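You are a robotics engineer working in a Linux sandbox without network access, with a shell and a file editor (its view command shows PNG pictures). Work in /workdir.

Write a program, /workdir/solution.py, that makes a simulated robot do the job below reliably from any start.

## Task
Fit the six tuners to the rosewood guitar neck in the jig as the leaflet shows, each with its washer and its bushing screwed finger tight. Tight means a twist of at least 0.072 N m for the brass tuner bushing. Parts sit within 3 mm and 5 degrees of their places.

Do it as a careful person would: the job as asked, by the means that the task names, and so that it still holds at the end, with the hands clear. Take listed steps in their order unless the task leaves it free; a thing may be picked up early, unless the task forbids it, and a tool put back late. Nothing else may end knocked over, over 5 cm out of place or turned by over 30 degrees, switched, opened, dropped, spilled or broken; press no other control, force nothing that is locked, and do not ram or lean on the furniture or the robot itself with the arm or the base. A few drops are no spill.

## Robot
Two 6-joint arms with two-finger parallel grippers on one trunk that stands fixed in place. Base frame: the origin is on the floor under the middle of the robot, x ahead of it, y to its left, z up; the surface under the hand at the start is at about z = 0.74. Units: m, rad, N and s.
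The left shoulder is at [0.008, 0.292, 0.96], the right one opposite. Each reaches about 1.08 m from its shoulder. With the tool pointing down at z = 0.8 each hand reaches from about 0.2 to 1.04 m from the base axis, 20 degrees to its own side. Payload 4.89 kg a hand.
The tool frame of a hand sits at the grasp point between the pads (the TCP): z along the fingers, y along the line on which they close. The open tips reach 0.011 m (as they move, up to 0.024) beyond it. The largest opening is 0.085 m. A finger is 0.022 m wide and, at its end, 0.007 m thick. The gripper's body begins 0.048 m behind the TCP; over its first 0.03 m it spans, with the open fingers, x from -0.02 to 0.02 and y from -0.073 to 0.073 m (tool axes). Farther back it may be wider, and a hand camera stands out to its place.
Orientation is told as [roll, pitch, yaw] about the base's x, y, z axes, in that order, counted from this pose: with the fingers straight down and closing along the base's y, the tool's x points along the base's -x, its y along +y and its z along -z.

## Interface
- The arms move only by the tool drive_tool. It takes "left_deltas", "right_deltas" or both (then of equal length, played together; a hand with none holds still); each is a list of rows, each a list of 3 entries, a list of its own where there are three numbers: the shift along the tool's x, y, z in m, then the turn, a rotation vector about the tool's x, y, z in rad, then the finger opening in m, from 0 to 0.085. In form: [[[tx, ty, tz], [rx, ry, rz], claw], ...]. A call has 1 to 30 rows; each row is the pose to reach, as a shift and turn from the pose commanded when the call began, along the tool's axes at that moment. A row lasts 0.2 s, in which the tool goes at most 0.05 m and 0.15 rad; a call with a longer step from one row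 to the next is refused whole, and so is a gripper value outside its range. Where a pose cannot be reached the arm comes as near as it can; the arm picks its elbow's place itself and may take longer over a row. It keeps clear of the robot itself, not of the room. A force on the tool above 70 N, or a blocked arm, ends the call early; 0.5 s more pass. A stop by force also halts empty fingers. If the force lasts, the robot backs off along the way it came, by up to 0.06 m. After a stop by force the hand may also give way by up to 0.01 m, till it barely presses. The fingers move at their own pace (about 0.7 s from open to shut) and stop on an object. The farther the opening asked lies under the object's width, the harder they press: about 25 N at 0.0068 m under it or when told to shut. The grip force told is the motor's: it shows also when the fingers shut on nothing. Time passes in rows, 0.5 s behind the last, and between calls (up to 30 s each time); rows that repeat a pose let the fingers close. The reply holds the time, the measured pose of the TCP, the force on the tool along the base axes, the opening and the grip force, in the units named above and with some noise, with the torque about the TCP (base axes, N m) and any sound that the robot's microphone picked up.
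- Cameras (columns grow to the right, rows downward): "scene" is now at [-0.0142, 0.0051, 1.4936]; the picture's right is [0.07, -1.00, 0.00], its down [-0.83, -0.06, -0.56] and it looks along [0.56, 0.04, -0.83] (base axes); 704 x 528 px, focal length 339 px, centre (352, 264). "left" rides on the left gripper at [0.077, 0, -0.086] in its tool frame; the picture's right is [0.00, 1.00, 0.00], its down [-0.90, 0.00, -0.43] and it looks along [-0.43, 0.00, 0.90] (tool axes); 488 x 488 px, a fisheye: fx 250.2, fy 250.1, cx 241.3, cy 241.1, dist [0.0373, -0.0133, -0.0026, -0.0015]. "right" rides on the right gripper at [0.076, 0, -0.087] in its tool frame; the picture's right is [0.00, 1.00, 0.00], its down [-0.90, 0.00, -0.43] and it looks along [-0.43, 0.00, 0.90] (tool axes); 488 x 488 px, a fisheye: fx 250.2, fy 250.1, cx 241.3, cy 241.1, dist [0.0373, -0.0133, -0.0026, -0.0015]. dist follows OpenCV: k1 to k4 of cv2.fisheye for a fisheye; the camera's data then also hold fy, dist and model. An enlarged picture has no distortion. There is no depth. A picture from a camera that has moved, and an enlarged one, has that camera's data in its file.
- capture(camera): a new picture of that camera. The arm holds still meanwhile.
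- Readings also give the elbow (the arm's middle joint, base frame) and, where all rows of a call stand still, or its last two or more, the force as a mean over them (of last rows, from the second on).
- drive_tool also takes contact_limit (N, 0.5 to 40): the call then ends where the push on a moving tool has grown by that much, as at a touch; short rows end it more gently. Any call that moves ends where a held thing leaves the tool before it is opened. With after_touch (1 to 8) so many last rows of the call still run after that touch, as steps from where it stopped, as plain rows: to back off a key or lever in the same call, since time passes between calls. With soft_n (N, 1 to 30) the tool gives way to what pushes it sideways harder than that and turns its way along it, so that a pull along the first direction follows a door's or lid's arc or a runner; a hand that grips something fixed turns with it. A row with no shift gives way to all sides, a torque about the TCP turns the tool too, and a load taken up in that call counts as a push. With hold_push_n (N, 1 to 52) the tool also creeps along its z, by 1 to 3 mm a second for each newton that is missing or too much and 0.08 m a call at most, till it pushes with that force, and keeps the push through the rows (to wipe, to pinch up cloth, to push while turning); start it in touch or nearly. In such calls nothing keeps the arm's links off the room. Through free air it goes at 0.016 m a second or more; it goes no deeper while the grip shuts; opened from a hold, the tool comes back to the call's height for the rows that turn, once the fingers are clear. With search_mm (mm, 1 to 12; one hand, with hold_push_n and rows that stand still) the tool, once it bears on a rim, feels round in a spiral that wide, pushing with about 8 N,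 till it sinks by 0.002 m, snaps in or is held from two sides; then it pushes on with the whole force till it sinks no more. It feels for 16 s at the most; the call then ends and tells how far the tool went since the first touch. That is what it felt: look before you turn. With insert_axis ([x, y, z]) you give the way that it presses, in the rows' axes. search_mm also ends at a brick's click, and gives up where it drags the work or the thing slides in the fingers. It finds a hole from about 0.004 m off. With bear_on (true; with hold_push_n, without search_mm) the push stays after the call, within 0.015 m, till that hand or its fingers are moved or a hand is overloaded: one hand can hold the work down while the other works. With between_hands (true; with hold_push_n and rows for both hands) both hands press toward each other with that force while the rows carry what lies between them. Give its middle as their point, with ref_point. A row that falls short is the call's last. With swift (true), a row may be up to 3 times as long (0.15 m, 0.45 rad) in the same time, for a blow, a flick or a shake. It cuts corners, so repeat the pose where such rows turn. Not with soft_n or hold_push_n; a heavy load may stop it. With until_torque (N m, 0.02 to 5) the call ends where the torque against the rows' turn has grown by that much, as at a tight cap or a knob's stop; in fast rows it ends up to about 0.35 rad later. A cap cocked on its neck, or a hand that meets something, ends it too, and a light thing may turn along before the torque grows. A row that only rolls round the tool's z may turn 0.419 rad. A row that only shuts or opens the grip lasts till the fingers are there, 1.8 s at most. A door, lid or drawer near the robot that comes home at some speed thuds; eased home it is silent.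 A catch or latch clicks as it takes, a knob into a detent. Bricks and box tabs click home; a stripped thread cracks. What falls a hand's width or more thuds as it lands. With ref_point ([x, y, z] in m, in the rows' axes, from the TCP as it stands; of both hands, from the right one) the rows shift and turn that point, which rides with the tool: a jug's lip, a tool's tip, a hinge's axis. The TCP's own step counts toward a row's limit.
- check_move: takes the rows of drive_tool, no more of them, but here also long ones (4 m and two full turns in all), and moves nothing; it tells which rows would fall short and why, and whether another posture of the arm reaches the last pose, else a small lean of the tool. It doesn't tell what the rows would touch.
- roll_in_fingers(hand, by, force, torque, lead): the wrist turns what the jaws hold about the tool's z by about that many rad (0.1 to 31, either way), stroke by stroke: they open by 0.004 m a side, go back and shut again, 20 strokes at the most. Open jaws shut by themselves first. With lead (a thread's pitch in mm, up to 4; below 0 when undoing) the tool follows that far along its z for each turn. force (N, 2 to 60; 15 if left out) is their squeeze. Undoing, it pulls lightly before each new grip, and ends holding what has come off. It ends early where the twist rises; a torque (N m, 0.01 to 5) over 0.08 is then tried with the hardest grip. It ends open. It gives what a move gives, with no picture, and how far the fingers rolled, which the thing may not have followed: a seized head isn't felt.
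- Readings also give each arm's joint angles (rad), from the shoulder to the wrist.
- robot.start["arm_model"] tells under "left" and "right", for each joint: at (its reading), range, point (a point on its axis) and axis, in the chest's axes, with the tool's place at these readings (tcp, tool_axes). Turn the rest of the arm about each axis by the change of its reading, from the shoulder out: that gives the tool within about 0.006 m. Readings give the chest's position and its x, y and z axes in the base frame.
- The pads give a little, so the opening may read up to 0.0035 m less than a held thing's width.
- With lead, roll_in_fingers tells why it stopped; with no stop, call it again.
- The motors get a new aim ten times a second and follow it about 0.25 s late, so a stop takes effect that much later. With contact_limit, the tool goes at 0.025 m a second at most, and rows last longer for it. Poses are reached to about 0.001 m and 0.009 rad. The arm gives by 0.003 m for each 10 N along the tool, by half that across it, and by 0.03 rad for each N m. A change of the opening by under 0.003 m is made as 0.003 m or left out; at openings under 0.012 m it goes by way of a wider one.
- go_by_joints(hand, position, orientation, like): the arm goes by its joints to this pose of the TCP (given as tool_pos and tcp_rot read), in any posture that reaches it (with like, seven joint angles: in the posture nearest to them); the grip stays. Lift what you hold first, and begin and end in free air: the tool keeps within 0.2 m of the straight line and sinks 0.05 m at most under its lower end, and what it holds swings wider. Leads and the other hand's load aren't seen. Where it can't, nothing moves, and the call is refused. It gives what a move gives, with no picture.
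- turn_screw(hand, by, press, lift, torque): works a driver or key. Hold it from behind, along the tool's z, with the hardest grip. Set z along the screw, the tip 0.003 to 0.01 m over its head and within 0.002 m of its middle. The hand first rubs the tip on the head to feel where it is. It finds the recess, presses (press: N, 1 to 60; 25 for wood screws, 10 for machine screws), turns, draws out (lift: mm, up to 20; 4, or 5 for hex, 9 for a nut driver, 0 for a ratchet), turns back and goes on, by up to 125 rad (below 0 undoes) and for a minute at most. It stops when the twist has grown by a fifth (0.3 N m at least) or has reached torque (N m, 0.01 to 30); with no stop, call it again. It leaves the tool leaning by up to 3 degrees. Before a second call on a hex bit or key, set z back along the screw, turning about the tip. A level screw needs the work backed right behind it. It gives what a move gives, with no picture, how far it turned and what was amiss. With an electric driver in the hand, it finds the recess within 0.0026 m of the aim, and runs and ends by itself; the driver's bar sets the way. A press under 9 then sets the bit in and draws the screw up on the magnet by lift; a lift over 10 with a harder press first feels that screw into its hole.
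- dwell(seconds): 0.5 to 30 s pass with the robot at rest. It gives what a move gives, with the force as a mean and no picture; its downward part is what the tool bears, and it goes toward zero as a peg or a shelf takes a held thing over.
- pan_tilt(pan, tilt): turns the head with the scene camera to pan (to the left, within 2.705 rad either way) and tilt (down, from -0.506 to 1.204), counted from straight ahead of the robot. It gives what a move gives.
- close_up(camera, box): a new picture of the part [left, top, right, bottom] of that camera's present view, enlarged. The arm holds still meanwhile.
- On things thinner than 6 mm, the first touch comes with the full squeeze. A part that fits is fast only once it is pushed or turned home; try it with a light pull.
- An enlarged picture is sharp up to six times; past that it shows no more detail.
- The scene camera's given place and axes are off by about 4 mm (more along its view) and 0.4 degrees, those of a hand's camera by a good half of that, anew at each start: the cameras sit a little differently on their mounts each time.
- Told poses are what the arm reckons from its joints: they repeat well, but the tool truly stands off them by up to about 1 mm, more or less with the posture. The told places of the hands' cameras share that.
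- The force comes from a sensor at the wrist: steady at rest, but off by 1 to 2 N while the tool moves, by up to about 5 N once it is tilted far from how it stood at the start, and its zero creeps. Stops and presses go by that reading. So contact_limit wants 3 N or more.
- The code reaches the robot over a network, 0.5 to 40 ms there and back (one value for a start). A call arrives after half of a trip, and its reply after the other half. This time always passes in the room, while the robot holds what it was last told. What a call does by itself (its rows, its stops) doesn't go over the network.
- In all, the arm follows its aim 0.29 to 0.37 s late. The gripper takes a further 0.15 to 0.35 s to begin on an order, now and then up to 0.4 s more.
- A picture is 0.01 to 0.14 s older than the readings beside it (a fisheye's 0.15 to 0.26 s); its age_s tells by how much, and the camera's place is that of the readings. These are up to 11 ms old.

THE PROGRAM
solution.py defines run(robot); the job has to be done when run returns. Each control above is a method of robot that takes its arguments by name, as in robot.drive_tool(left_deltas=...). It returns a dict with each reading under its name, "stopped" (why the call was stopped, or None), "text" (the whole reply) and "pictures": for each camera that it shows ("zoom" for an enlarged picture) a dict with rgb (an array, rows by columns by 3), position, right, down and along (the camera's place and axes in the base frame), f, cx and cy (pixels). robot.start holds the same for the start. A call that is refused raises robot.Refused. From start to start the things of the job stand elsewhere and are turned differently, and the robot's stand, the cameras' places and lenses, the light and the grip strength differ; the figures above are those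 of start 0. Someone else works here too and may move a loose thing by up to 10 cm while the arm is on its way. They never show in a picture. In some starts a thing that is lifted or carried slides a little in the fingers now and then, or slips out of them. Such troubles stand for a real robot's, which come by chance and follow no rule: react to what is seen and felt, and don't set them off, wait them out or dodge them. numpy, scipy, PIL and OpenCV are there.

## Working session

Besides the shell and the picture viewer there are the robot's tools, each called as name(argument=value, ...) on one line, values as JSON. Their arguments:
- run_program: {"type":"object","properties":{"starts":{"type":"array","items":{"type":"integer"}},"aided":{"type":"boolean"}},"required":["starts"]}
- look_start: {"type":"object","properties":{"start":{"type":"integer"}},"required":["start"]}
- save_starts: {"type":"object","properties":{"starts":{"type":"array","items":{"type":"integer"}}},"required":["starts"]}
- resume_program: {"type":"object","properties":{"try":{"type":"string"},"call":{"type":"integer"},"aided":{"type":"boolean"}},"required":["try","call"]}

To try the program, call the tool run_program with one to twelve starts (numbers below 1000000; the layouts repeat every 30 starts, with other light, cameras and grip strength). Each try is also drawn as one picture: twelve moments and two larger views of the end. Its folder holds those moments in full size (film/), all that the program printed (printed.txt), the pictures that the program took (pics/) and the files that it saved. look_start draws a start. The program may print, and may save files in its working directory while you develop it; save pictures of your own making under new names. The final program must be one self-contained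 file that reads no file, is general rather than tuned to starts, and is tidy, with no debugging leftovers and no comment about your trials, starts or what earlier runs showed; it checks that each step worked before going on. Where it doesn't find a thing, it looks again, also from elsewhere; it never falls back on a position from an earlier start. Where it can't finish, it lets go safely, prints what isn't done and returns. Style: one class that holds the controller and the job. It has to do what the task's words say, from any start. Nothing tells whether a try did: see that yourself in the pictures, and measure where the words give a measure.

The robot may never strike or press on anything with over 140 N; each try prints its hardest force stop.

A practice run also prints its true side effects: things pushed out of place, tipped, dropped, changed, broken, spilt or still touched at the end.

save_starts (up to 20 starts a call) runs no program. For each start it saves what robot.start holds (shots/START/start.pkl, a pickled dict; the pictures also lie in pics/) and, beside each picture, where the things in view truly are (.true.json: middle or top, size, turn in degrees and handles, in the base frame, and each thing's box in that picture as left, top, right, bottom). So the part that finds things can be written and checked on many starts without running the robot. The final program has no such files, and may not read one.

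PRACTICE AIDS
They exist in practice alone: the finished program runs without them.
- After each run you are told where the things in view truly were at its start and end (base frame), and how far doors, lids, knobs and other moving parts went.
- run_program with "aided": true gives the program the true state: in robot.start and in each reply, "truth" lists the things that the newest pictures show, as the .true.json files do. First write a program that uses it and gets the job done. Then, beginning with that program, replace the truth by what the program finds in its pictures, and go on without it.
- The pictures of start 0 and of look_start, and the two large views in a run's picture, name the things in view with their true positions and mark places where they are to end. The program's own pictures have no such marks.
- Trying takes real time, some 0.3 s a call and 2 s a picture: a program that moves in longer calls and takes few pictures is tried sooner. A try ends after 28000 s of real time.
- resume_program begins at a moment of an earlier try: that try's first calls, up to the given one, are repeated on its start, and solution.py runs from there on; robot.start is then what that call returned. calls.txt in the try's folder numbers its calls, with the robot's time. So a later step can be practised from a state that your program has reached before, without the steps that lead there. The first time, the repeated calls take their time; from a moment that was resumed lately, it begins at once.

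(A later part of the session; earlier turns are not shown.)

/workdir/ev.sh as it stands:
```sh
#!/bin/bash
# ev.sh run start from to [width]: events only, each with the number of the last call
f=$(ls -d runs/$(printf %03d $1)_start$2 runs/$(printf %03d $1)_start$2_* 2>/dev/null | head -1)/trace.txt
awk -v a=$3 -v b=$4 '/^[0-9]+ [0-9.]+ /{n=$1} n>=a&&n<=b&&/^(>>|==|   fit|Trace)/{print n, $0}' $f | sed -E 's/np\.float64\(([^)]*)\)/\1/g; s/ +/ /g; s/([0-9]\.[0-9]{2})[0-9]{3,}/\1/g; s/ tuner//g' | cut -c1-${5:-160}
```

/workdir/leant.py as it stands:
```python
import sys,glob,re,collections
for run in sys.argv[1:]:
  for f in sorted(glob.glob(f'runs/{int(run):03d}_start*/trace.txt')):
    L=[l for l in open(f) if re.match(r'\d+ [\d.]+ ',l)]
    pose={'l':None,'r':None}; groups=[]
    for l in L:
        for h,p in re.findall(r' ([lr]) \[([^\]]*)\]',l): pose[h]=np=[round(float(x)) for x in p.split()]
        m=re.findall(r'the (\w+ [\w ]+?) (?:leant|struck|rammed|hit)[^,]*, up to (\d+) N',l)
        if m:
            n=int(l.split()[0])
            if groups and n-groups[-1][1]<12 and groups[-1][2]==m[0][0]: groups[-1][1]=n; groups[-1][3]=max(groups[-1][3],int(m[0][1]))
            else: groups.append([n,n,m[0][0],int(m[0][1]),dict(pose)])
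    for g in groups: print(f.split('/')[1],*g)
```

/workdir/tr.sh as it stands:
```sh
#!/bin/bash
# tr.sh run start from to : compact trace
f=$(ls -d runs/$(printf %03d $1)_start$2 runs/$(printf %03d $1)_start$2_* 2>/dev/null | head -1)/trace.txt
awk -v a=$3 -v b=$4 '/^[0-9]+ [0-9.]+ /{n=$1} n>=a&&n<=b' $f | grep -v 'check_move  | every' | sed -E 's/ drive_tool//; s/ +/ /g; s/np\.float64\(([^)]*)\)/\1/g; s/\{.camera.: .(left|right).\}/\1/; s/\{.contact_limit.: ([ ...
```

run_program(starts=[151,153,154,155,156,157,158,161,164,165,166,169])

```text
start 151: the program ran to its end; ended at 2671 s after 1719 calls; force stops 0; side effects: none; picture: runs/036_start151/film.png
truly, at the start (base frame, m): rosewood guitar neck middle [0.514, -0.071, 0.783], turned -90.0 degrees; bass side tuner middle [0.418, 0.326, 0.768], turned 113.0 degrees; tuner washer middle [0.294, -0.05, 0.758], turned -90.0 degrees; bass side tuner middle [0.357, 0.279, 0.768], turned 32.0 degrees; tuner washer middle [0.294, -0.094, 0.758], turned -90.0 degrees; bass side tuner middle [0.281, 0.263, 0.768], turned -88.0 degrees; tuner washer middle [0.294, -0.138, 0.758], turned -90.0 degrees; treble side tuner middle [0.233, 0.393, 0.768], turned 92.0 degrees; tuner washer middle [0.294, -0.182, 0.758], turned -90.0 degrees; treble side tuner middle [0.252, 0.343, 0.768], turned 70.0 degrees; tuner washer middle [0.294, -0.226, 0.758], turned -90.0 degrees; treble side tuner middle [0.493, 0.375, 0.768], turned -178.0 degrees; tuner washer middle [0.294, -0.27, 0.758], turned -90.0 degrees; brass tuner bushing middle [0.251, 0.123, 0.755], turned -130.0 degrees; brass tuner bushing middle [0.274, 0.16, 0.755], turned -83.0 degrees; brass tuner bushing middle [0.258, 0.084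, 0.755], turned -80.0 degrees
truly, at the end (base frame, m): rosewood guitar neck middle [0.387, -0.071, 0.792], turned -90.0 degrees; bass side tuner middle [0.35, 0.196, 0.792], turned -93.0 degrees; tuner washer middle [0.411, 0.199, 0.799], turned -44.0 degrees; bass side tuner middle [0.35, 0.108, 0.792], turned -92.0 degrees; tuner washer middle [0.363, 0.199, 0.799], turned -22.0 degrees; bass side tuner middle [0.35, 0.152, 0.792], turned -92.0 degrees; tuner washer middle [0.363, 0.155, 0.799], turned -47.0 degrees; treble side tuner middle [0.423, 0.151, 0.792], turned -93.0 degrees; tuner washer middle [0.411, 0.155, 0.799], turned -35.0 degrees; treble side tuner middle [0.423, 0.107, 0.792], turned -92.0 degrees; tuner washer middle [0.411, 0.111, 0.799], turned -49.0 degrees; treble side tuner middle [0.423, 0.195, 0.792], turned -93.0 degrees; tuner washer middle [0.363, 0.111, 0.799], turned -43.0 degrees; brass tuner bushing middle [0.363, 0.199, 0.798], turned -42.0 degrees; brass tuner bushing middle [0.363, 0.111, 0.798], turned -13.0 degrees; brass tuner bushing middle [0.363, 0.155, 0.798], turned 24.0 degrees
trouble [163] fit_tuner (2,) the left arm was stopped on its way
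trouble [1462] fit_bushing (5,) no loose bushing is to be seen
trouble [1521] fit_bushing (5,) no loose bushing is to be seen
All six tuners are fitted, each with its washer and its bushing tight.

start 153: the program ran to its end; ended at 2331 s after 1401 calls; force stops 0; side effects: none; picture: runs/036_start153/film.png
truly, at the start (base frame, m): rosewood guitar neck middle [0.564, -0.021, 0.783], turned -90.0 degrees; bass side tuner middle [0.352, 0.414, 0.768], turned -166.0 degrees; tuner washer middle [0.344, 0.0, 0.758], turned -90.0 degrees; bass side tuner middle [0.576, 0.327, 0.768], turned 110.0 degrees; tuner washer middle [0.344, -0.044, 0.758], turned -90.0 degrees; bass side tuner middle [0.285, 0.373, 0.768], turned -25.0 degrees; tuner washer middle [0.344, -0.088, 0.758], turned -90.0 degrees; treble side tuner middle [0.497, 0.389, 0.768], turned -140.0 degrees; tuner washer middle [0.344, -0.132, 0.758], turned -90.0 degrees; treble side tuner middle [0.343, 0.309, 0.768], turned 140.0 degrees; tuner washer middle [0.344, -0.176, 0.758], turned -90.0 degrees; treble side tuner middle [0.412, 0.341, 0.768], turned -164.0 degrees; tuner washer middle [0.344, -0.22, 0.758], turned -90.0 degrees; brass tuner bushing middle [0.281, -0.092, 0.755], turned 125.0 degrees; brass tuner bushing middle [0.292, 0.196, 0.755], turned 119.0 degrees; brass tuner bushing middle [0.297, 0.073, 0.755], turned 42.0 degrees
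truly, at the end (base frame, m): rosewood guitar neck middle [0.437, -0.021, 0.792], turned -90.0 degrees; bass side tuner middle [0.401, 0.202, 0.792], turned -93.0 degrees; tuner washer middle [0.413, 0.249, 0.799], turned -28.0 degrees; bass side tuner middle [0.401, 0.246, 0.792], turned -93.0 degrees; tuner washer middle [0.413, 0.161, 0.799], turned -36.0 degrees; bass side tuner middle [0.401, 0.158, 0.792], turned -93.0 degrees; tuner washer middle [0.413, 0.205, 0.799], turned -18.0 degrees; treble side tuner middle [0.474, 0.157, 0.792], turned -92.0 degrees; tuner washer middle [0.461, 0.205, 0.799], turned -28.0 degrees; treble side tuner middle [0.474, 0.245, 0.792], turned -93.0 degrees; tuner washer middle [0.461, 0.161, 0.799], turned -35.0 degrees; treble side tuner middle [0.474, 0.201, 0.792], turned -93.0 degrees; tuner washer middle [0.462, 0.249, 0.799], turned -26.0 degrees; brass tuner bushing middle [0.413, 0.205, 0.798], turned 123.0 degrees; brass tuner bushing middle [0.461, 0.161, 0.798], turned 38.0 degrees; brass tuner bushing middle [0.413, 0.249, 0.798], turned 51.0 degrees
All six tuners are fitted, each with its washer and its bushing tight.

start 154: the program ran to its end; ended at 2471 s after 1559 calls; force stops 0; side effects: none; picture: runs/036_start154/film.png
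truly, at the start (base frame, m): rosewood guitar neck middle [0.514, -0.071, 0.783], turned -90.0 degrees; bass side tuner middle [0.525, 0.294, 0.768], turned -8.0 degrees; tuner washer middle [0.294, -0.05, 0.758], turned -90.0 degrees; bass side tuner middle [0.387, 0.394, 0.768], turned 177.0 degrees; tuner washer middle [0.294, -0.094, 0.758], turned -90.0 degrees; bass side tuner middle [0.289, 0.253, 0.768], turned 160.0 degrees; tuner washer middle [0.294, -0.138, 0.758], turned -90.0 degrees; treble side tuner middle [0.434, 0.387, 0.768], turned -90.0 degrees; tuner washer middle [0.294, -0.182, 0.758], turned -90.0 degrees; treble side tuner middle [0.421, 0.31, 0.768], turned -23.0 degrees; tuner washer middle [0.294, -0.226, 0.758], turned -90.0 degrees; treble side tuner middle [0.237, 0.373, 0.768], turned 106.0 degrees; tuner washer middle [0.294, -0.27, 0.758], turned -90.0 degrees; brass tuner bushing middle [0.206, -0.185, 0.747], turned 172.0 degrees; brass tuner bushing middle [0.235, -0.016, 0.755], turned -97.0 degrees; brass tuner bushing middle [0.254, 0.025, 0.755], turned 26.0 degrees
truly, at the end (base frame, m): rosewood guitar neck middle [0.388, -0.071, 0.792], turned -90.0 degrees; bass side tuner middle [0.351, 0.196, 0.792], turned -92.0 degrees; tuner washer middle [0.411, 0.199, 0.799], turned -35.0 degrees; bass side tuner middle [0.351, 0.152, 0.792], turned -92.0 degrees; tuner washer middle [0.411, 0.111, 0.799], turned -45.0 degrees; bass side tuner middle [0.351, 0.108, 0.792], turned -93.0 degrees; tuner washer middle [0.363, 0.199, 0.799], turned -38.0 degrees; treble side tuner middle [0.424, 0.151, 0.792], turned -93.0 degrees; tuner washer middle [0.411, 0.155, 0.799], turned -38.0 degrees; treble side tuner middle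 [0.424, 0.107, 0.792], turned -93.0 degrees; tuner washer middle [0.364, 0.155, 0.799], turned -49.0 degrees; treble side tuner middle [0.424, 0.195, 0.792], turned -93.0 degrees; tuner washer middle [0.363, 0.111, 0.799], turned -49.0 degrees; brass tuner bushing middle [0.363, 0.111, 0.798], turned 116.0 degrees; brass tuner bushing middle [0.363, 0.155, 0.798], turned 50.0 degrees; brass tuner bushing middle [0.411, 0.111, 0.798], turned 54.0 degrees
trouble [342] fit_tuner (5,) the treble tuner has moved
All six tuners are fitted, each with its washer and its bushing tight.

start 155: the program ran to its end; ended at 2308 s after 1408 calls; force stops 0; side effects: none; picture: runs/036_start155/film.png
truly, at the start (base frame, m): rosewood guitar neck middle [0.514, -0.021, 0.783], turned -90.0 degrees; bass side tuner middle [0.375, 0.404, 0.768], turned 157.0 degrees; tuner washer middle [0.294, 0.0, 0.758], turned -90.0 degrees; bass side tuner middle [0.28, 0.318, 0.768], turned 173.0 degrees; tuner washer middle [0.294, -0.044, 0.758], turned -90.0 degrees; bass side tuner middle [0.33, 0.453, 0.768], turned 178.0 degrees; tuner washer middle [0.294, -0.088, 0.758], turned -90.0 degrees; treble side tuner middle [0.391, 0.352, 0.768], turned 103.0 degrees; tuner washer middle [0.294, -0.132, 0.758], turned -90.0 degrees; treble side tuner middle [0.457, 0.332, 0.768], turned 148.0 degrees; tuner washer middle [0.294, -0.176, 0.758], turned -90.0 degrees; treble side tuner middle [0.509, 0.409, 0.768], turned 97.0 degrees; tuner washer middle [0.294, -0.22, 0.758], turned -90.0 degrees; brass tuner bushing middle [0.232, 0.092, 0.755], turned 38.0 degrees; brass tuner bushing middle [0.262, 0.247, 0.755], turned -54.0 degrees; brass tuner bushing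 middle [0.29, 0.08, 0.755], turned 99.0 degrees
truly, at the end (base frame, m): rosewood guitar neck middle [0.387, -0.021, 0.792], turned -90.0 degrees; bass side tuner middle [0.35, 0.158, 0.792], turned -93.0 degrees; tuner washer middle [0.411, 0.205, 0.799], turned -39.0 degrees; bass side tuner middle [0.351, 0.202, 0.792], turned -93.0 degrees; tuner washer middle [0.363, 0.205, 0.799], turned -41.0 degrees; bass side tuner middle [0.351, 0.246, 0.792], turned -93.0 degrees; tuner washer middle [0.363, 0.161, 0.799], turned -44.0 degrees; treble side tuner middle [0.423, 0.157, 0.792], turned -93.0 degrees; tuner washer middle [0.363, 0.249, 0.799], turned -30.0 degrees; treble side tuner middle [0.424, 0.245, 0.792], turned -92.0 degrees; tuner washer middle [0.411, 0.161, 0.799], turned -39.0 degrees; treble side tuner middle [0.423, 0.201, 0.792], turned -93.0 degrees; tuner washer middle [0.411, 0.249, 0.799], turned -27.0 degrees; brass tuner bushing middle [0.363, 0.249, 0.798], turned 46.0 degrees; brass tuner bushing middle [0.411, 0.161, 0.798], turned -12.0 degrees; brass tuner bushing middle [0.411, 0.205, 0.798], turned 17.0 degrees
trouble [1206] fit_bushing (4,) the bushing does not stand on its post
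All six tuners are fitted, each with its washer and its bushing tight.

start 156: the program ran to its end; ended at 2206 s after 1391 calls; force stops 0; side effects: none; picture: runs/036_start156/film.png
truly, at the start (base frame, m): rosewood guitar neck middle [0.714, -0.021, 0.783], turned -90.0 degrees; bass side tuner middle [0.571, 0.381, 0.768], turned -41.0 degrees; tuner washer middle [0.494, 0.0, 0.758], turned -90.0 degrees; bass side tuner middle [0.693, 0.343, 0.768], turned -41.0 degrees; tuner washer middle [0.494, -0.044, 0.758], turned -90.0 degrees; bass side tuner middle [0.453, 0.41, 0.768], turned 135.0 degrees; tuner washer middle [0.494, -0.088, 0.758], turned -90.0 degrees; treble side tuner middle [0.634, 0.437, 0.768], turned -90.0 degrees; tuner washer middle [0.494, -0.132, 0.758], turned -90.0 degrees; treble side tuner middle [0.457, 0.316, 0.768], turned -38.0 degrees; tuner washer middle [0.494, -0.176, 0.758], turned -90.0 degrees; treble side tuner middle [0.705, 0.445, 0.768], turned -72.0 degrees; tuner washer middle [0.494, -0.22, 0.758], turned -90.0 degrees; brass tuner bushing middle [0.459, 0.265, 0.755], turned 178.0 degrees; brass tuner bushing middle [0.429, -0.007, 0.755], turned -12.0 degrees; brass tuner bushing middle [0.427, 0.047, 0.755], turned 73.0 degrees
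truly, at the end (base frame, m): rosewood guitar neck middle [0.588, -0.021, 0.792], turned -90.0 degrees; bass side tuner middle [0.551, 0.202, 0.792], turned -93.0 degrees; tuner washer middle [0.611, 0.205, 0.799], turned -30.0 degrees; bass side tuner middle [0.551, 0.246, 0.792], turned -93.0 degrees; tuner washer middle [0.563, 0.161, 0.799], turned -8.0 degrees; bass side tuner middle [0.551, 0.158, 0.792], turned -93.0 degrees; tuner washer middle [0.563, 0.249, 0.799], turned -22.0 degrees; treble side tuner middle [0.624, 0.201, 0.792], turned -93.0 degrees; tuner washer middle [0.611, 0.161, 0.799], turned -5.0 degrees; treble side tuner middle [0.624, 0.245, 0.792], turned -93.0 degrees; tuner washer middle [0.563, 0.205, 0.799], turned -29.0 degrees; treble side tuner middle [0.624, 0.157, 0.792], turned -93.0 degrees; tuner washer middle [0.611, 0.249, 0.799], turned -18.0 degrees; brass tuner bushing middle [0.563, 0.249, 0.798], turned -10.0 degrees; brass tuner bushing middle [0.563, 0.161, 0.798], turned -52.0 degrees; brass tuner bushing middle [0.563, 0.205, 0.798], turned -42.0 degrees
trouble [364] lower_neck () the neck was stopped on its way
trouble [660] fit_bushing (0,) the left arm was stopped on its way
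All six tuners are fitted, each with its washer and its bushing tight.

start 157: the program ran to its end; ended at 2305 s after 1372 calls; force stops 0; side effects: none; picture: runs/036_start157/film.png
truly, at the start (base frame, m): rosewood guitar neck middle [0.614, -0.021, 0.783], turned -90.0 degrees; bass side tuner middle [0.363, 0.391, 0.768], turned -161.0 degrees; tuner washer middle [0.394, 0.0, 0.758], turned -90.0 degrees; bass side tuner middle [0.351, 0.304, 0.768], turned -40.0 degrees; tuner washer middle [0.394, -0.044, 0.758], turned -90.0 degrees; bass side tuner middle [0.485, 0.376, 0.768], turned 9.0 degrees; tuner washer middle [0.394, -0.088, 0.758], turned -90.0 degrees; treble side tuner middle [0.434, 0.347, 0.768], turned 45.0 degrees; tuner washer middle [0.394, -0.132, 0.758], turned -90.0 degrees; treble side tuner middle [0.6, 0.327, 0.768], turned -33.0 degrees; tuner washer middle [0.394, -0.176, 0.758], turned -90.0 degrees; treble side tuner middle [0.445, 0.439, 0.768], turned 50.0 degrees; tuner washer middle [0.394, -0.22, 0.758], turned -90.0 degrees; brass tuner bushing middle [0.335, 0.168, 0.755], turned 107.0 degrees; brass tuner bushing middle [0.387, 0.226, 0.755], turned -16.0 degrees; brass tuner bushing middle [0.336, 0.05, 0.755], turned 119.0 degrees
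truly, at the end (base frame, m): rosewood guitar neck middle [0.488, -0.021, 0.792], turned -90.0 degrees; bass side tuner middle [0.45, 0.202, 0.792], turned -92.0 degrees; tuner washer middle [0.463, 0.161, 0.799], turned -33.0 degrees; bass side tuner middle [0.45, 0.158, 0.792], turned -92.0 degrees; tuner washer middle [0.463, 0.205, 0.799], turned -33.0 degrees; bass side tuner middle [0.45, 0.246, 0.792], turned -93.0 degrees; tuner washer middle [0.463, 0.249, 0.799], turned -26.0 degrees; treble side tuner middle [0.523, 0.201, 0.792], turned -93.0 degrees; tuner washer middle [0.511, 0.205, 0.799], turned -25.0 degrees; treble side tuner middle [0.523, 0.245, 0.792], turned -92.0 degrees; tuner washer middle [0.511, 0.161, 0.799], turned -32.0 degrees; treble side tuner middle [0.523, 0.157, 0.792], turned -93.0 degrees; tuner washer middle [0.511, 0.249, 0.799], turned -48.0 degrees; brass tuner bushing middle [0.463, 0.249, 0.798], turned 45.0 degrees; brass tuner bushing middle [0.511, 0.161, 0.798], turned 47.0 degrees; brass tuner bushing middle [0.463, 0.161, 0.798], turned 59.0 degrees
All six tuners are fitted, each with its washer and its bushing tight.

start 158: the program ran to its end; ended at 2520 s after 1559 calls; force stops 0; side effects: none; picture: runs/036_start158/film.png
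truly, at the start (base frame, m): rosewood guitar neck middle [0.514, -0.021, 0.783], turned -90.0 degrees; bass side tuner middle [0.413, 0.319, 0.768], turned 160.0 degrees; tuner washer middle [0.294, 0.0, 0.758], turned -90.0 degrees; bass side tuner middle [0.441, 0.377, 0.768], turned 66.0 degrees; tuner washer middle [0.294, -0.044, 0.758], turned -90.0 degrees; bass side tuner middle [0.243, 0.368, 0.768], turned -156.0 degrees; tuner washer middle [0.294, -0.088, 0.758], turned -90.0 degrees; treble side tuner middle [0.28, 0.297, 0.768], turned -159.0 degrees; tuner washer middle [0.294, -0.132, 0.758], turned -90.0 degrees; treble side tuner middle [0.518, 0.352, 0.768], turned 33.0 degrees; tuner washer middle [0.294, -0.176, 0.758], turned -90.0 degrees; treble side tuner middle [0.327, 0.389, 0.768], turned 178.0 degrees; tuner washer middle [0.294, -0.22, 0.758], turned -90.0 degrees; brass tuner bushing middle [0.281, 0.138, 0.755], turned -110.0 degrees; brass tuner bushing middle [0.239, -0.058, 0.755], turned -155.0 degrees; brass tuner bushing middle [0.249, -0.088, 0.756], turned -90.0 degrees
truly, at the end (base frame, m): rosewood guitar neck middle [0.387, -0.021, 0.792], turned -90.0 degrees; bass side tuner middle [0.351, 0.158, 0.792], turned -92.0 degrees; tuner washer middle [0.411, 0.205, 0.799], turned -38.0 degrees; bass side tuner middle [0.351, 0.246, 0.792], turned -93.0 degrees; tuner washer middle [0.363, 0.205, 0.799], turned -37.0 degrees; bass side tuner middle [0.351, 0.202, 0.792], turned -93.0 degrees; tuner washer middle [0.363, 0.161, 0.799], turned -47.0 degrees; treble side tuner middle [0.423, 0.201, 0.792], turned -92.0 degrees; tuner washer middle [0.411, 0.161, 0.799], turned -40.0 degrees; treble side tuner middle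 [0.423, 0.245, 0.792], turned -92.0 degrees; tuner washer middle [0.363, 0.249, 0.799], turned -31.0 degrees; treble side tuner middle [0.423, 0.157, 0.792], turned -92.0 degrees; tuner washer middle [0.411, 0.249, 0.799], turned -27.0 degrees; brass tuner bushing middle [0.411, 0.161, 0.798], turned 51.0 degrees; brass tuner bushing middle [0.411, 0.249, 0.798], turned 47.0 degrees; tuner jig middle [0.387, -0.018, 0.769], turned -90.0 degrees
All six tuners are fitted, each with its washer and its bushing tight.

start 161: the program ran to its end; ended at 2717 s after 1745 calls; force stops 0; side effects: none; picture: runs/036_start161/film.png
truly, at the start (base frame, m): rosewood guitar neck middle [0.514, -0.021, 0.783], turned -90.0 degrees; bass side tuner middle [0.319, 0.437, 0.768], turned -90.0 degrees; tuner washer middle [0.294, 0.0, 0.758], turned -90.0 degrees; bass side tuner middle [0.243, 0.276, 0.768], turned -17.0 degrees; tuner washer middle [0.294, -0.044, 0.758], turned -90.0 degrees; bass side tuner middle [0.417, 0.448, 0.768], turned 111.0 degrees; tuner washer middle [0.294, -0.088, 0.758], turned -90.0 degrees; treble side tuner middle [0.51, 0.337, 0.768], turned -61.0 degrees; tuner washer middle [0.294, -0.132, 0.758], turned -90.0 degrees; treble side tuner middle [0.246, 0.448, 0.768], turned 31.0 degrees; tuner washer middle [0.294, -0.176, 0.758], turned -90.0 degrees; treble side tuner middle [0.412, 0.352, 0.768], turned -70.0 degrees; tuner washer middle [0.294, -0.22, 0.758], turned -90.0 degrees; brass tuner bushing middle [0.301, 0.255, 0.755], turned -168.0 degrees; brass tuner bushing middle [0.237, 0.11, 0.755], turned 152.0 degrees; brass tuner bushing middle [0.268, 0.144, 0.755], turned -96.0 degrees
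truly, at the end (base frame, m): rosewood guitar neck middle [0.388, -0.021, 0.792], turned -90.0 degrees; bass side tuner middle [0.351, 0.246, 0.792], turned -93.0 degrees; tuner washer middle [0.411, 0.205, 0.799], turned -36.0 degrees; bass side tuner middle [0.351, 0.202, 0.792], turned -93.0 degrees; tuner washer middle [0.363, 0.205, 0.799], turned -54.0 degrees; bass side tuner middle [0.351, 0.158, 0.792], turned -93.0 degrees; tuner washer middle [0.363, 0.161, 0.799], turned -47.0 degrees; treble side tuner middle [0.423, 0.245, 0.792], turned -93.0 degrees; tuner washer middle [0.411, 0.161, 0.799], turned -39.0 degrees; treble side tuner middle [0.423, 0.201, 0.792], turned -93.0 degrees; tuner washer middle [0.363, 0.249, 0.799], turned -31.0 degrees; treble side tuner middle [0.423, 0.157, 0.792], turned -92.0 degrees; tuner washer middle [0.411, 0.249, 0.799], turned -34.0 degrees; brass tuner bushing middle [0.411, 0.205, 0.798], turned 164.0 degrees; brass tuner bushing middle [0.363, 0.249, 0.798], turned 54.0 degrees; brass tuner bushing middle [0.363, 0.205, 0.798], turned -105.0 degrees
trouble [132] fit_tuner (1,) the left arm was stopped on its way
trouble [756] fit_bushing (0,) the left arm was stopped on its way
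trouble [1233] fit_bushing (3,) the left arm was stopped on its way
trouble [1303] fit_bushing (3,) the bushing cannot be put down
trouble [1312] fit_bushing (3,) the left arm was stopped on its way
All six tuners are fitted, each with its washer and its bushing tight.

start 164: the program ran to its end; ended at 2338 s after 1442 calls; force stops 0; side effects: none; picture: runs/036_start164/film.png
truly, at the start (base frame, m): rosewood guitar neck middle [0.514, -0.021, 0.783], turned -90.0 degrees; bass side tuner middle [0.499, 0.348, 0.768], turned 60.0 degrees; tuner washer middle [0.294, 0.0, 0.758], turned -90.0 degrees; bass side tuner middle [0.31, 0.332, 0.768], turned -167.0 degrees; tuner washer middle [0.294, -0.044, 0.758], turned -90.0 degrees; bass side tuner middle [0.247, 0.287, 0.768], turned 23.0 degrees; tuner washer middle [0.294, -0.088, 0.758], turned -90.0 degrees; treble side tuner middle [0.383, 0.446, 0.768], turned 57.0 degrees; tuner washer middle [0.294, -0.132, 0.758], turned -90.0 degrees; treble side tuner middle [0.367, 0.338, 0.768], turned 28.0 degrees; tuner washer middle [0.294, -0.176, 0.758], turned -90.0 degrees; treble side tuner middle [0.522, 0.433, 0.768], turned 132.0 degrees; tuner washer middle [0.294, -0.22, 0.758], turned -90.0 degrees; brass tuner bushing middle [0.261, 0.082, 0.755], turned -106.0 degrees; brass tuner bushing middle [0.235, 0.03, 0.755], turned -93.0 degrees; brass tuner bushing middle [0.272, 0.141, 0.755], turned -145.0 degrees
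truly, at the end (base frame, m): rosewood guitar neck middle [0.387, -0.021, 0.792], turned -90.0 degrees; bass side tuner middle [0.35, 0.246, 0.792], turned -93.0 degrees; tuner washer middle [0.411, 0.161, 0.799], turned -39.0 degrees; bass side tuner middle [0.35, 0.158, 0.792], turned -93.0 degrees; tuner washer middle [0.363, 0.205, 0.799], turned -38.0 degrees; bass side tuner middle [0.35, 0.202, 0.792], turned -92.0 degrees; tuner washer middle [0.363, 0.161, 0.799], turned -43.0 degrees; treble side tuner middle [0.423, 0.245, 0.792], turned -93.0 degrees; tuner washer middle [0.363, 0.249, 0.799], turned -33.0 degrees; treble side tuner middle [0.423, 0.201, 0.792], turned -92.0 degrees; tuner washer middle [0.411, 0.205, 0.799], turned -33.0 degrees; treble side tuner middle [0.423, 0.157, 0.792], turned -93.0 degrees; tuner washer middle [0.411, 0.249, 0.799], turned -35.0 degrees; brass tuner bushing middle [0.363, 0.249, 0.798], turned 56.0 degrees; brass tuner bushing middle [0.363, 0.205, 0.798], turned -64.0 degrees; brass tuner bushing middle [0.411, 0.161, 0.798], turned 42.0 degrees
All six tuners are fitted, each with its washer and its bushing tight.

start 165: the program ran to its end; ended at 2309 s after 1425 calls; force stops 0; side effects: none; picture: runs/036_start165/film.png
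truly, at the start (base frame, m): rosewood guitar neck middle [0.564, -0.071, 0.783], turned -90.0 degrees; bass side tuner middle [0.338, 0.393, 0.768], turned 4.0 degrees; tuner washer middle [0.344, -0.05, 0.758], turned -90.0 degrees; bass side tuner middle [0.4, 0.395, 0.768], turned 47.0 degrees; tuner washer middle [0.344, -0.094, 0.758], turned -90.0 degrees; bass side tuner middle [0.312, 0.347, 0.768], turned 90.0 degrees; tuner washer middle [0.344, -0.138, 0.758], turned -90.0 degrees; treble side tuner middle [0.481, 0.287, 0.768], turned 27.0 degrees; tuner washer middle [0.344, -0.182, 0.758], turned -90.0 degrees; treble side tuner middle [0.402, 0.275, 0.768], turned -78.0 degrees; tuner washer middle [0.344, -0.226, 0.758], turned -90.0 degrees; treble side tuner middle [0.573, 0.303, 0.768], turned -42.0 degrees; tuner washer middle [0.344, -0.27, 0.758], turned -90.0 degrees; brass tuner bushing middle [0.274, 0.022, 0.755], turned -136.0 degrees; brass tuner bushing middle [0.309, 0.026, 0.755], turned 13.0 degrees; brass tuner bushing middle [0.274, -0.116, 0.755], turned 134.0 degrees
truly, at the end (base frame, m): rosewood guitar neck middle [0.437, -0.071, 0.792], turned -90.0 degrees; bass side tuner middle [0.4, 0.196, 0.792], turned -92.0 degrees; tuner washer middle [0.413, 0.111, 0.799], turned -41.0 degrees; bass side tuner middle [0.401, 0.108, 0.792], turned -93.0 degrees; tuner washer middle [0.413, 0.155, 0.799], turned -39.0 degrees; bass side tuner middle [0.401, 0.152, 0.792], turned -93.0 degrees; tuner washer middle [0.413, 0.199, 0.799], turned -34.0 degrees; treble side tuner middle [0.473, 0.151, 0.792], turned -93.0 degrees; tuner washer middle [0.461, 0.155, 0.799], turned -47.0 degrees; treble side tuner middle [0.473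, 0.107, 0.792], turned -92.0 degrees; tuner washer middle [0.461, 0.111, 0.799], turned -45.0 degrees; treble side tuner middle [0.473, 0.195, 0.792], turned -92.0 degrees; tuner washer middle [0.461, 0.199, 0.799], turned -34.0 degrees; brass tuner bushing middle [0.461, 0.111, 0.798], turned -58.0 degrees; brass tuner bushing middle [0.413, 0.199, 0.798], turned 46.0 degrees; brass tuner bushing middle [0.413, 0.155, 0.798], turned 30.0 degrees
All six tuners are fitted, each with its washer and its bushing tight.

start 166: the program ran to its end; ended at 2357 s after 1470 calls; force stops 0; side effects: none; picture: runs/036_start166/film.png
truly, at the start (base frame, m): rosewood guitar neck middle [0.514, -0.021, 0.783], turned -90.0 degrees; bass side tuner middle [0.351, 0.445, 0.768], turned -78.0 degrees; tuner washer middle [0.294, 0.0, 0.758], turned -90.0 degrees; bass side tuner middle [0.339, 0.344, 0.768], turned 98.0 degrees; tuner washer middle [0.294, -0.044, 0.758], turned -90.0 degrees; bass side tuner middle [0.263, 0.414, 0.768], turned -36.0 degrees; tuner washer middle [0.294, -0.088, 0.758], turned -90.0 degrees; treble side tuner middle [0.504, 0.438, 0.768], turned 63.0 degrees; tuner washer middle [0.294, -0.132, 0.758], turned -90.0 degrees; treble side tuner middle [0.476, 0.336, 0.768], turned 107.0 degrees; tuner washer middle [0.294, -0.176, 0.758], turned -90.0 degrees; treble side tuner middle [0.251, 0.34, 0.768], turned 84.0 degrees; tuner washer middle [0.294, -0.22, 0.758], turned -90.0 degrees; brass tuner bushing middle [0.226, 0.155, 0.755], turned 9.0 degrees; brass tuner bushing middle [0.266, -0.078, 0.755], turned 24.0 degrees; brass tuner bushing middle [0.248, 0.041, 0.755], turned -10.0 degrees
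truly, at the end (base frame, m): rosewood guitar neck middle [0.387, -0.021, 0.792], turned -90.0 degrees; bass side tuner middle [0.351, 0.246, 0.792], turned -92.0 degrees; tuner washer middle [0.411, 0.161, 0.799], turned -43.0 degrees; bass side tuner middle [0.35, 0.202, 0.792], turned -93.0 degrees; tuner washer middle [0.363, 0.205, 0.799], turned -39.0 degrees; bass side tuner middle [0.351, 0.158, 0.792], turned -92.0 degrees; tuner washer middle [0.363, 0.161, 0.799], turned -43.0 degrees; treble side tuner middle [0.423, 0.201, 0.792], turned -92.0 degrees; tuner washer middle [0.363, 0.249, 0.799], turned -37.0 degrees; treble side tuner middle [0.424, 0.245, 0.792], turned -93.0 degrees; tuner washer middle [0.411, 0.205, 0.799], turned -34.0 degrees; treble side tuner middle [0.423, 0.157, 0.792], turned -93.0 degrees; tuner washer middle [0.411, 0.249, 0.799], turned -27.0 degrees; brass tuner bushing middle [0.411, 0.161, 0.798], turned -21.0 degrees; brass tuner bushing middle [0.363, 0.249, 0.798], turned -112.0 degrees; brass tuner bushing middle [0.363, 0.205, 0.798], turned 45.0 degrees
trouble [229] fit_tuner (3,) the treble tuner has moved
trouble [821] fit_bushing (1,) the left arm was stopped on its way
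All six tuners are fitted, each with its washer and its bushing tight.

start 169: the program ran to its end; ended at 2464 s after 1548 calls; force stops 0; side effects: none; picture: runs/036_start169/film.png
truly, at the start (base frame, m): rosewood guitar neck middle [0.514, -0.121, 0.783], turned -90.0 degrees; bass side tuner middle [0.272, 0.35, 0.768], turned 101.0 degrees; tuner washer middle [0.294, -0.1, 0.758], turned -90.0 degrees; bass side tuner middle [0.293, 0.283, 0.768], turned 26.0 degrees; tuner washer middle [0.294, -0.144, 0.758], turned -90.0 degrees; bass side tuner middle [0.387, 0.226, 0.768], turned -7.0 degrees; tuner washer middle [0.294, -0.188, 0.758], turned -90.0 degrees; treble side tuner middle [0.446, 0.278, 0.768], turned -85.0 degrees; tuner washer middle [0.294, -0.232, 0.758], turned -90.0 degrees; treble side tuner middle [0.375, 0.292, 0.768], turned -21.0 degrees; tuner washer middle [0.294, -0.276, 0.758], turned -90.0 degrees; treble side tuner middle [0.545, 0.217, 0.768], turned 87.0 degrees; tuner washer middle [0.294, -0.32, 0.758], turned -90.0 degrees; brass tuner bushing middle [0.262, -0.214, 0.755], turned 128.0 degrees; brass tuner bushing middle [0.258, -0.063, 0.755], turned 65.0 degrees; brass tuner bushing middle [0.221, -0.064, 0.755], turned 160.0 degrees
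truly, at the end (base frame, m): rosewood guitar neck middle [0.388, -0.121, 0.792], turned -90.0 degrees; bass side tuner middle [0.35, 0.146, 0.792], turned -92.0 degrees; tuner washer middle [0.411, 0.149, 0.799], turned -38.0 degrees; bass side tuner middle [0.351, 0.102, 0.792], turned -93.0 degrees; tuner washer middle [0.411, 0.105, 0.799], turned -39.0 degrees; bass side tuner middle [0.35, 0.058, 0.792], turned -92.0 degrees; tuner washer middle [0.411, 0.061, 0.799], turned -50.0 degrees; treble side tuner middle [0.424, 0.101, 0.792], turned -93.0 degrees; tuner washer middle [0.363, 0.149, 0.799], turned -44.0 degrees; treble side tuner middle [0.424, 0.057, 0.792], turned -93.0 degrees; tuner washer middle [0.363, 0.105, 0.799], turned -44.0 degrees; treble side tuner middle [0.423, 0.145, 0.792], turned -93.0 degrees; tuner washer middle [0.363, 0.061, 0.799], turned -57.0 degrees; brass tuner bushing middle [0.363, 0.061, 0.798], turned 92.0 degrees; brass tuner bushing middle [0.363, 0.105, 0.798], turned 49.0 degrees; brass tuner bushing middle [0.411, 0.061, 0.798], turned 46.0 degrees
trouble [828] fit_bushing (1,) the fingers do not hold the part
All six tuners are fitted, each with its washer and its bushing tight.
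```

```bash
cd /workdir; python3 leant.py 36; ./tr.sh 36 156 354 392 330 | grep -v ' fit ' | sed -E 's/ M\[[^]]*\]//g' | cut -c1-260
```

```text
355 356.0 l [ 714.3 100.6 858.1 -1567. 4. -2. ] w60.0 g0.1 F[0.0, 0.9, 0.0] 
356 357.4 l [ 713.9 100.3 843.3 -1566. 4. -2. ] w60.0 g0.1 F[-0.2, 0.2, 0.2] 
358 361.2 r [ 713.8 -229.7 858.4 1569. 3. 3. ] w68.8 g0.1 F[-0.6, 0.1, -0.5] 
359 363.4 r [ 713.9 -229.8 842.5 1569. 3. 3. ] w68.8 g0.2 F[0.5, 0.5, 1.3] 
360 363.4 close_up left
>> neck [713.6486 205.5372 789.3295] 0.0009244495381336892 1.0
361 366.4 CL4 l [ 714.1 100.5 798.3 -1566. 4. -2. ] w60.0 g0.0 F[-0.7, 0.4, 0.3] r [ 714. -229. 797.6 1569. 3. 3. ] w68.8 g0.0 F[-0.7, 0.8, 0.7] 
362 368.4 l [ 713.8 100.5 798.2 -1569. 2. 0. ] w43.5 g26.5 F[-1.1, 0.6, 0.0] r [ 714.1 -228.9 797.8 1572. -4. 2. ] w53.1 g26.5 F[-0.2, 0.9, 1.0] 
363 369.5 l [ 713.8 100.5 798.2 -1569. 2. 0. ] w43.5 g26.5 F[-0.9, 0.8, 1.0] r [ 714.1 -228.9 797.8 1572. -4. 2. ] w53.1 g27.4 F[-0.9, 0.5, 1.0] 
364 371.0 l [ 714.1 100.5 848. -1569. 0. 0. ] w43.5 g26.9 F[-0.7, -0.2, -4.1] r [ 713.6 -229.5 847.2 1572. -4. 0. ] w42.9 g0.0 F[-0.5, 0.4, 0.1] | the held thing left the tool; the commanded pose is now the measured one
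>> TROUBLE the neck was stopped on its way
365 372.3 l [ 713.9 100.5 858.3 -1569. -2. 0. ] w43.5 g26.2 F[0.0, -0.3, -3.4] r [ 714.3 -229.6 858.6 1572. -4. 0. ] w0.0 g20.1 F[0.1, 0.7, 0.2] 
366 373.1 l [ 713.9 100.5 858.4 -1569. -2. 0. ] w43.5 g26.9 F[0.0, -0.4, -3.5] r [ 714.2 -229.6 858.6 1572. -4. 0. ] w0.0 g20.9 F[0.0, 0.6, 0.2] 
367 377.7 CL3 l [ 713.7 101. 822.3 -1567. -2. 0. ] w43.5 g26.6 F[0.3, -0.8, -3.6] r [ 714.4 -229.6 823.4 1572. -4. 2. ] w0.0 g20.6 F[-0.1, 0.6, 0.8] | TOUCH
368 378.9 l [ 713.7 101. 822.4 -1567. -2. 0. ] w53.1 g0.0 F[0.1, -0.4, -0.1] r [ 714.4 -229.6 823.4 1572. -4. 0. ] w22.1 g0.0 F[0.0, 0.9, 0.6] 
369 380.1 l [ 713.7 101.1 822.3 -1567. -2. 0. ] w53.1 g0.1 F[0.2, -0.4, 0.0] r [ 714.4 -229.6 823.4 1572. -4. 0. ] w22.1 g0.1 F[0.2, 0.9, 0.5] 
370 381.0 l [ 713.7 100.8 858.4 -1567. -2. 0. ] w53.1 g0.0 F[0.1, -0.2, -1.2] 
371 382.0 r [ 713.9 -229.1 858.6 1572. -4. 0. ] w22.1 g0.1 F[-0.4, 0.5, 0.0] 
== checkpoint 371 ('lower_neck', ())
373 385.6 r [ 720.3 -349.8 1080.1 -3. -2. 2. ] w22.1 g0.1 F[-0.5, 0.8, 0.1] 
376 388.8 l [ 642.3 178.6 1013.7 -390. 141. -3. ] w53.1 g0.1 F[-0.6, 0.7, -0.3] 
377 388.8 close_up left
>> seen []
380 390.8 l [ 773.9 182.5 1025.1 -316. 138. 0. ] w53.1 g0.1 F[0.0, 0.7, -0.2] 
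381 390.8 close_up left
>> seen [('neck', [0.713, 0.209, 0.789], 0.52)]
384 392.9 l [ 770.4 188.1 895.3 -316. 136. 0. ] w53.1 g0.1 F[-0.5, 0.5, 0.4] 
385 392.9 close_up left
>> close [('neck', 1.0)]
387 395.6 l [ 713.4 102.6 858.6 -1564. 0. 0. ] w59.2 g0.1 F[0.2, 0.5, 0.2] 
388 396.9 l [ 713.5 103.3 843. -1564. 2. 0. ] w59.2 g0.0 F[-0.3, -0.1, 0.2] 
390 399.9 r [ 714.7 -227.3 858.4 1576. 4. 4. ] w68.8 g0.0 F[-0.5, 0.6, 0.2] 
391 401.3 r [ 715.1 -227.3 842.9 1572. 2. 2. ] w68.8 g0.1 F[0.3, 0.3, 1.2] 
392 401.3 close_up left
>> neck [713.2473 207.5656 789.2905] 0.004615463267827933 1.0
```

```bash
cd /workdir; ./ev.sh 36 151 1400 1600 120 | grep -v ' fit '|head -40; ./tr.sh 36 161 1283 1316 300 | grep -v ' fit ' | sed -E 's/ M\[[^]]*\]//g' | cut -c1-230
```

```text
1401 >> head [0.2376 0.667 3.2274] 37.31 0.8
1415 >> twists [0. 0.117 0.117 0.127 0.157 0.147]
1418 == checkpoint 1418 ('fit_bushing', (5,))
1427 >> seen [('toppled5', [0.491, 0.359, 0.749], 0.63)]
1433 >> seen [('toppled5', [0.491, 0.359, 0.749], 0.63)]
1439 >> seen [('toppled5', [0.491, 0.359, 0.749], 0.63)]
1445 >> seen [('toppled5', [0.491, 0.359, 0.749], 0.63)]
1449 >> seen [('toppled5', [0.491, 0.359, 0.749], 0.63)]
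1453 >> seen [('toppled5', [0.491, 0.359, 0.749], 0.63)]
1457 >> seen [('toppled5', [0.491, 0.359, 0.749], 0.63)]
1462 >> seen [('toppled5', [0.491, 0.359, 0.749], 0.63)]
1462 >> TROUBLE no loose bushing is to be seen
1462 == checkpoint 1462 ('fit_bushing', (5,))
1471 >> head [0. 0. 4.] 0.0 0.0
1476 >> seen [('toppled5', [0.491, 0.359, 0.749], 0.63)]
1486 >> seen [('toppled5', [0.491, 0.359, 0.749], 0.63)]
1492 >> seen [('toppled5', [0.491, 0.359, 0.749], 0.63)]
1498 >> seen [('toppled5', [0.491, 0.359, 0.749], 0.63)]
1504 >> seen [('toppled5', [0.491, 0.359, 0.749], 0.63)]
1508 >> seen [('toppled5', [0.491, 0.359, 0.749], 0.63)]
1512 >> seen [('toppled5', [0.491, 0.359, 0.749], 0.63)]
1516 >> seen [('toppled5', [0.491, 0.359, 0.749], 0.63)]
1521 >> seen [('toppled5', [0.491, 0.359, 0.749], 0.63)]
1521 >> TROUBLE no loose bushing is to be seen
1521 == checkpoint 1521 ('fit_bushing', (5,))
1530 >> head [0. 0. 4.] 0.0 0.0
1535 >> seen [('toppled5', [0.491, 0.359, 0.749], 0.63)]
1539 >> seen [('toppled5', [0.491, 0.359, 0.749], 0.63)]
1545 >> seen [('toppled5', [0.491, 0.359, 0.749], 0.63)]
1551 >> seen [('toppled5', [0.491, 0.359, 0.749], 0.63)]
1555 >> seen [('toppled5', [0.491, 0.359, 0.749], 0.63)]
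1559 >> seen [('toppled5', [0.491, 0.359, 0.749], 0.63)]
1563 >> seen [('toppled5', [0.491, 0.359, 0.749], 0.63)]
1568 >> seen [('toppled5', [0.491, 0.359, 0.749], 0.63)]
1575 >> seen [('upright bushing', [0.211, -0.077, 0.749], 0.71), ('toppled5', [0.491, 0.359, 0.749], 0.63)]
1579 >> close [('bushing', 0.21), ('bushing', 0.27), ('tilted bushing', 0.23), ('tilted bushing', 0.25), ('upright bushi
1579 >> grasps left [(1.8, 345, 0, -5), (2.5, 15, 0, -5), (2.8, 0, 0, -7), (2.9, 195, 0, 7)]
1588 >> fits [('upright bushing', -14.1, 0.43), ('upended bushing', -8.7, 0.82)]
1283 1784.3 l [ 308.8 -305.2 807. -2353. 288. 4. ] w18.9 g0.1 F[-0.2, -0.1, 0.7] 
1284 1784.3 close_up left
>> fits [('bushing', -2.0, 0.76), ('tilted bushing', -5.8, 0.67)]
1285 1785.5 l [ 307.6 -304.2 806.7 -2370. 300. 3. ] w18.9 g0.1 F[-0.5, 0.3, 0.3] 
1286 1788.3 CL3.0 l [ 307.8 -304.4 776.4 -2370. 300. 3. ] w18.9 g0.2 F[-0.3, 0.5, 0.7] 
1287 1789.6 l [ 307.8 -304.4 776.5 -2370. 300. 3. ] w14.4 g28.6 F[-0.5, 0.3, 0.6] 
1288 1790.9 l [ 307.8 -304.4 776.5 -2370. 300. 3. ] w14.4 g28.7 F[-0.1, 0.4, 0.8] 
1289 1792.4 l [ 307.7 -304.5 806.3 -2370. 300. 3. ] w14.4 g28.5 F[-0.1, 0.2, -0.1] 
1290 1792.4 check_move | left hand would fall short: row 1 (row 1: the arm would meet the other arm; short by 0.008 m and 0.0 rad; another posture of the arm reaches the last pose)
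1291 1792.4 check_move | left hand would fall short: row 1 (row 1: the arm would meet the other arm; short by 0.008 m and 0.0 rad; another posture of the arm reaches the last pose)
1292 1792.4 check_move | left hand would fall short: row 1 (row 1: the arm would meet the other arm; short by 0.008 m and 0.0 rad; another posture of the arm reaches the last pose)
1293 1792.4 check_move | left hand would fall short: row 1 (row 1: the arm would meet the other arm; short by 0.008 m and 0.0 rad; another posture of the arm reaches the last pose)
1294 1792.4 check_move | left hand would fall short: row 1 (row 1: the arm would meet the other arm; short by 0.008 m and 0.0 rad; another posture of the arm reaches the last pose)
1295 1792.4 check_move | left hand would fall short: row 1 (row 1: the arm would meet the other arm; short by 0.008 m and 0.0 rad; another posture of the arm reaches the last pose)
1296 1792.4 check_move | left hand would fall short: row 1 (row 1: the arm would meet the other arm; short by 0.008 m and 0.0 rad; another posture of the arm reaches the last pose)
1297 1792.4 check_move | left hand would fall short: row 1 (row 1: the arm would meet the other arm; short by 0.008 m and 0.0 rad; another posture of the arm reaches the last pose)
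1298 1792.4 check_move | left hand would fall short: row 1 (row 1: the arm would meet the other arm; short by 0.008 m and 0.0 rad; another posture of the arm reaches the last pose)
1299 1792.4 check_move | left hand would fall short: row 1 (row 1: the arm would meet the other arm; short by 0.008 m and 0.0 rad; another posture of the arm reaches the last pose)
1300 1792.4 check_move | left hand would fall short: row 1 (row 1: the arm would meet the other arm; short by 0.008 m and 0.0 rad; another posture of the arm reaches the last pose)
1301 1792.4 check_move | left hand would fall short: row 1 (row 1: the arm would meet the other arm; short by 0.008 m and 0.0 rad; another posture of the arm reaches the last pose)
1302 1792.4 check_move | left hand would fall short: row 1 (row 1: the arm would meet the other arm; short by 0.008 m and 0.0 rad; another posture of the arm reaches the last pose)
1303 1792.4 check_move | left hand would fall short: row 1 (row 1: the arm would meet the other arm; short by 0.008 m and 0.0 rad; another posture of the arm reaches the last pose)
>> TROUBLE the bushing cannot be put down
1304 1793.8 l [ 308.6 -304.2 851.2 -2370. 300. 3. ] w14.4 g28.5 F[0.1, 0.2, 0.1] | left hand out of reach, approached as far as the arm can: row 3 (row 3: the arm would meet the other arm; short by 0.008 m and 0.0 rad)
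1305 1794.7 l [ 308.5 -304.2 851.1 -2370. 300. 3. ] w14.4 g28.5 F[-0.2, 0.0, 0.2] 
1306 1799.3 CL3 l [ 308.5 -304.2 812.2 -2370. 300. 3. ] w14.4 g28.8 F[-0.5, -0.3, 0.3] 
1307 1803.9 CL3 l [ 307.6 -304.7 776.6 -2370. 300. 3. ] w14.4 g28.6 F[-0.7, 0.3, 1.0] | TOUCH
1308 1805.2 l [ 307.6 -304.7 776.5 -2370. 300. 3. ] w24.1 g0.0 F[-0.8, 0.6, 0.2] 
1309 1806.5 l [ 307.6 -304.7 776.5 -2370. 300. 3. ] w24.1 g0.0 F[-0.7, 0.4, 0.5] 
1310 1808.2 l [ 308.6 -304.1 851.1 -2370. 300. 3. ] w24.1 g0.0 F[-0.5, 0.3, 0.7] | left hand out of reach, approached as far as the arm can: row 5 (row 5: the arm would meet the other arm; short by 0.008 m and 0.0 rad)
== checkpoint 1310 ('fit_bushing', (3,))
1312 1811.5 l [ 410.3 162.2 845.6 -874. -4. -16. ] w21.1 g0.2 F[-0.7, 0.6, 0.1] 
>> TROUBLE the left arm was stopped on its way
1313 1812.3 l [ 409.9 161.4 858.9 -874. 2. -14. ] w21.1 g0.0 F[-0.9, 0.7, 0.2] 
== checkpoint 1313 ('fit_bushing', (3,))
1315 1813.8 l [ 410.8 161.1 851.1 -868. 2. -2. ] w21.1 g0.0 F[-0.3, 1.0, 0.1] 
1316 1813.8 close_up left
```

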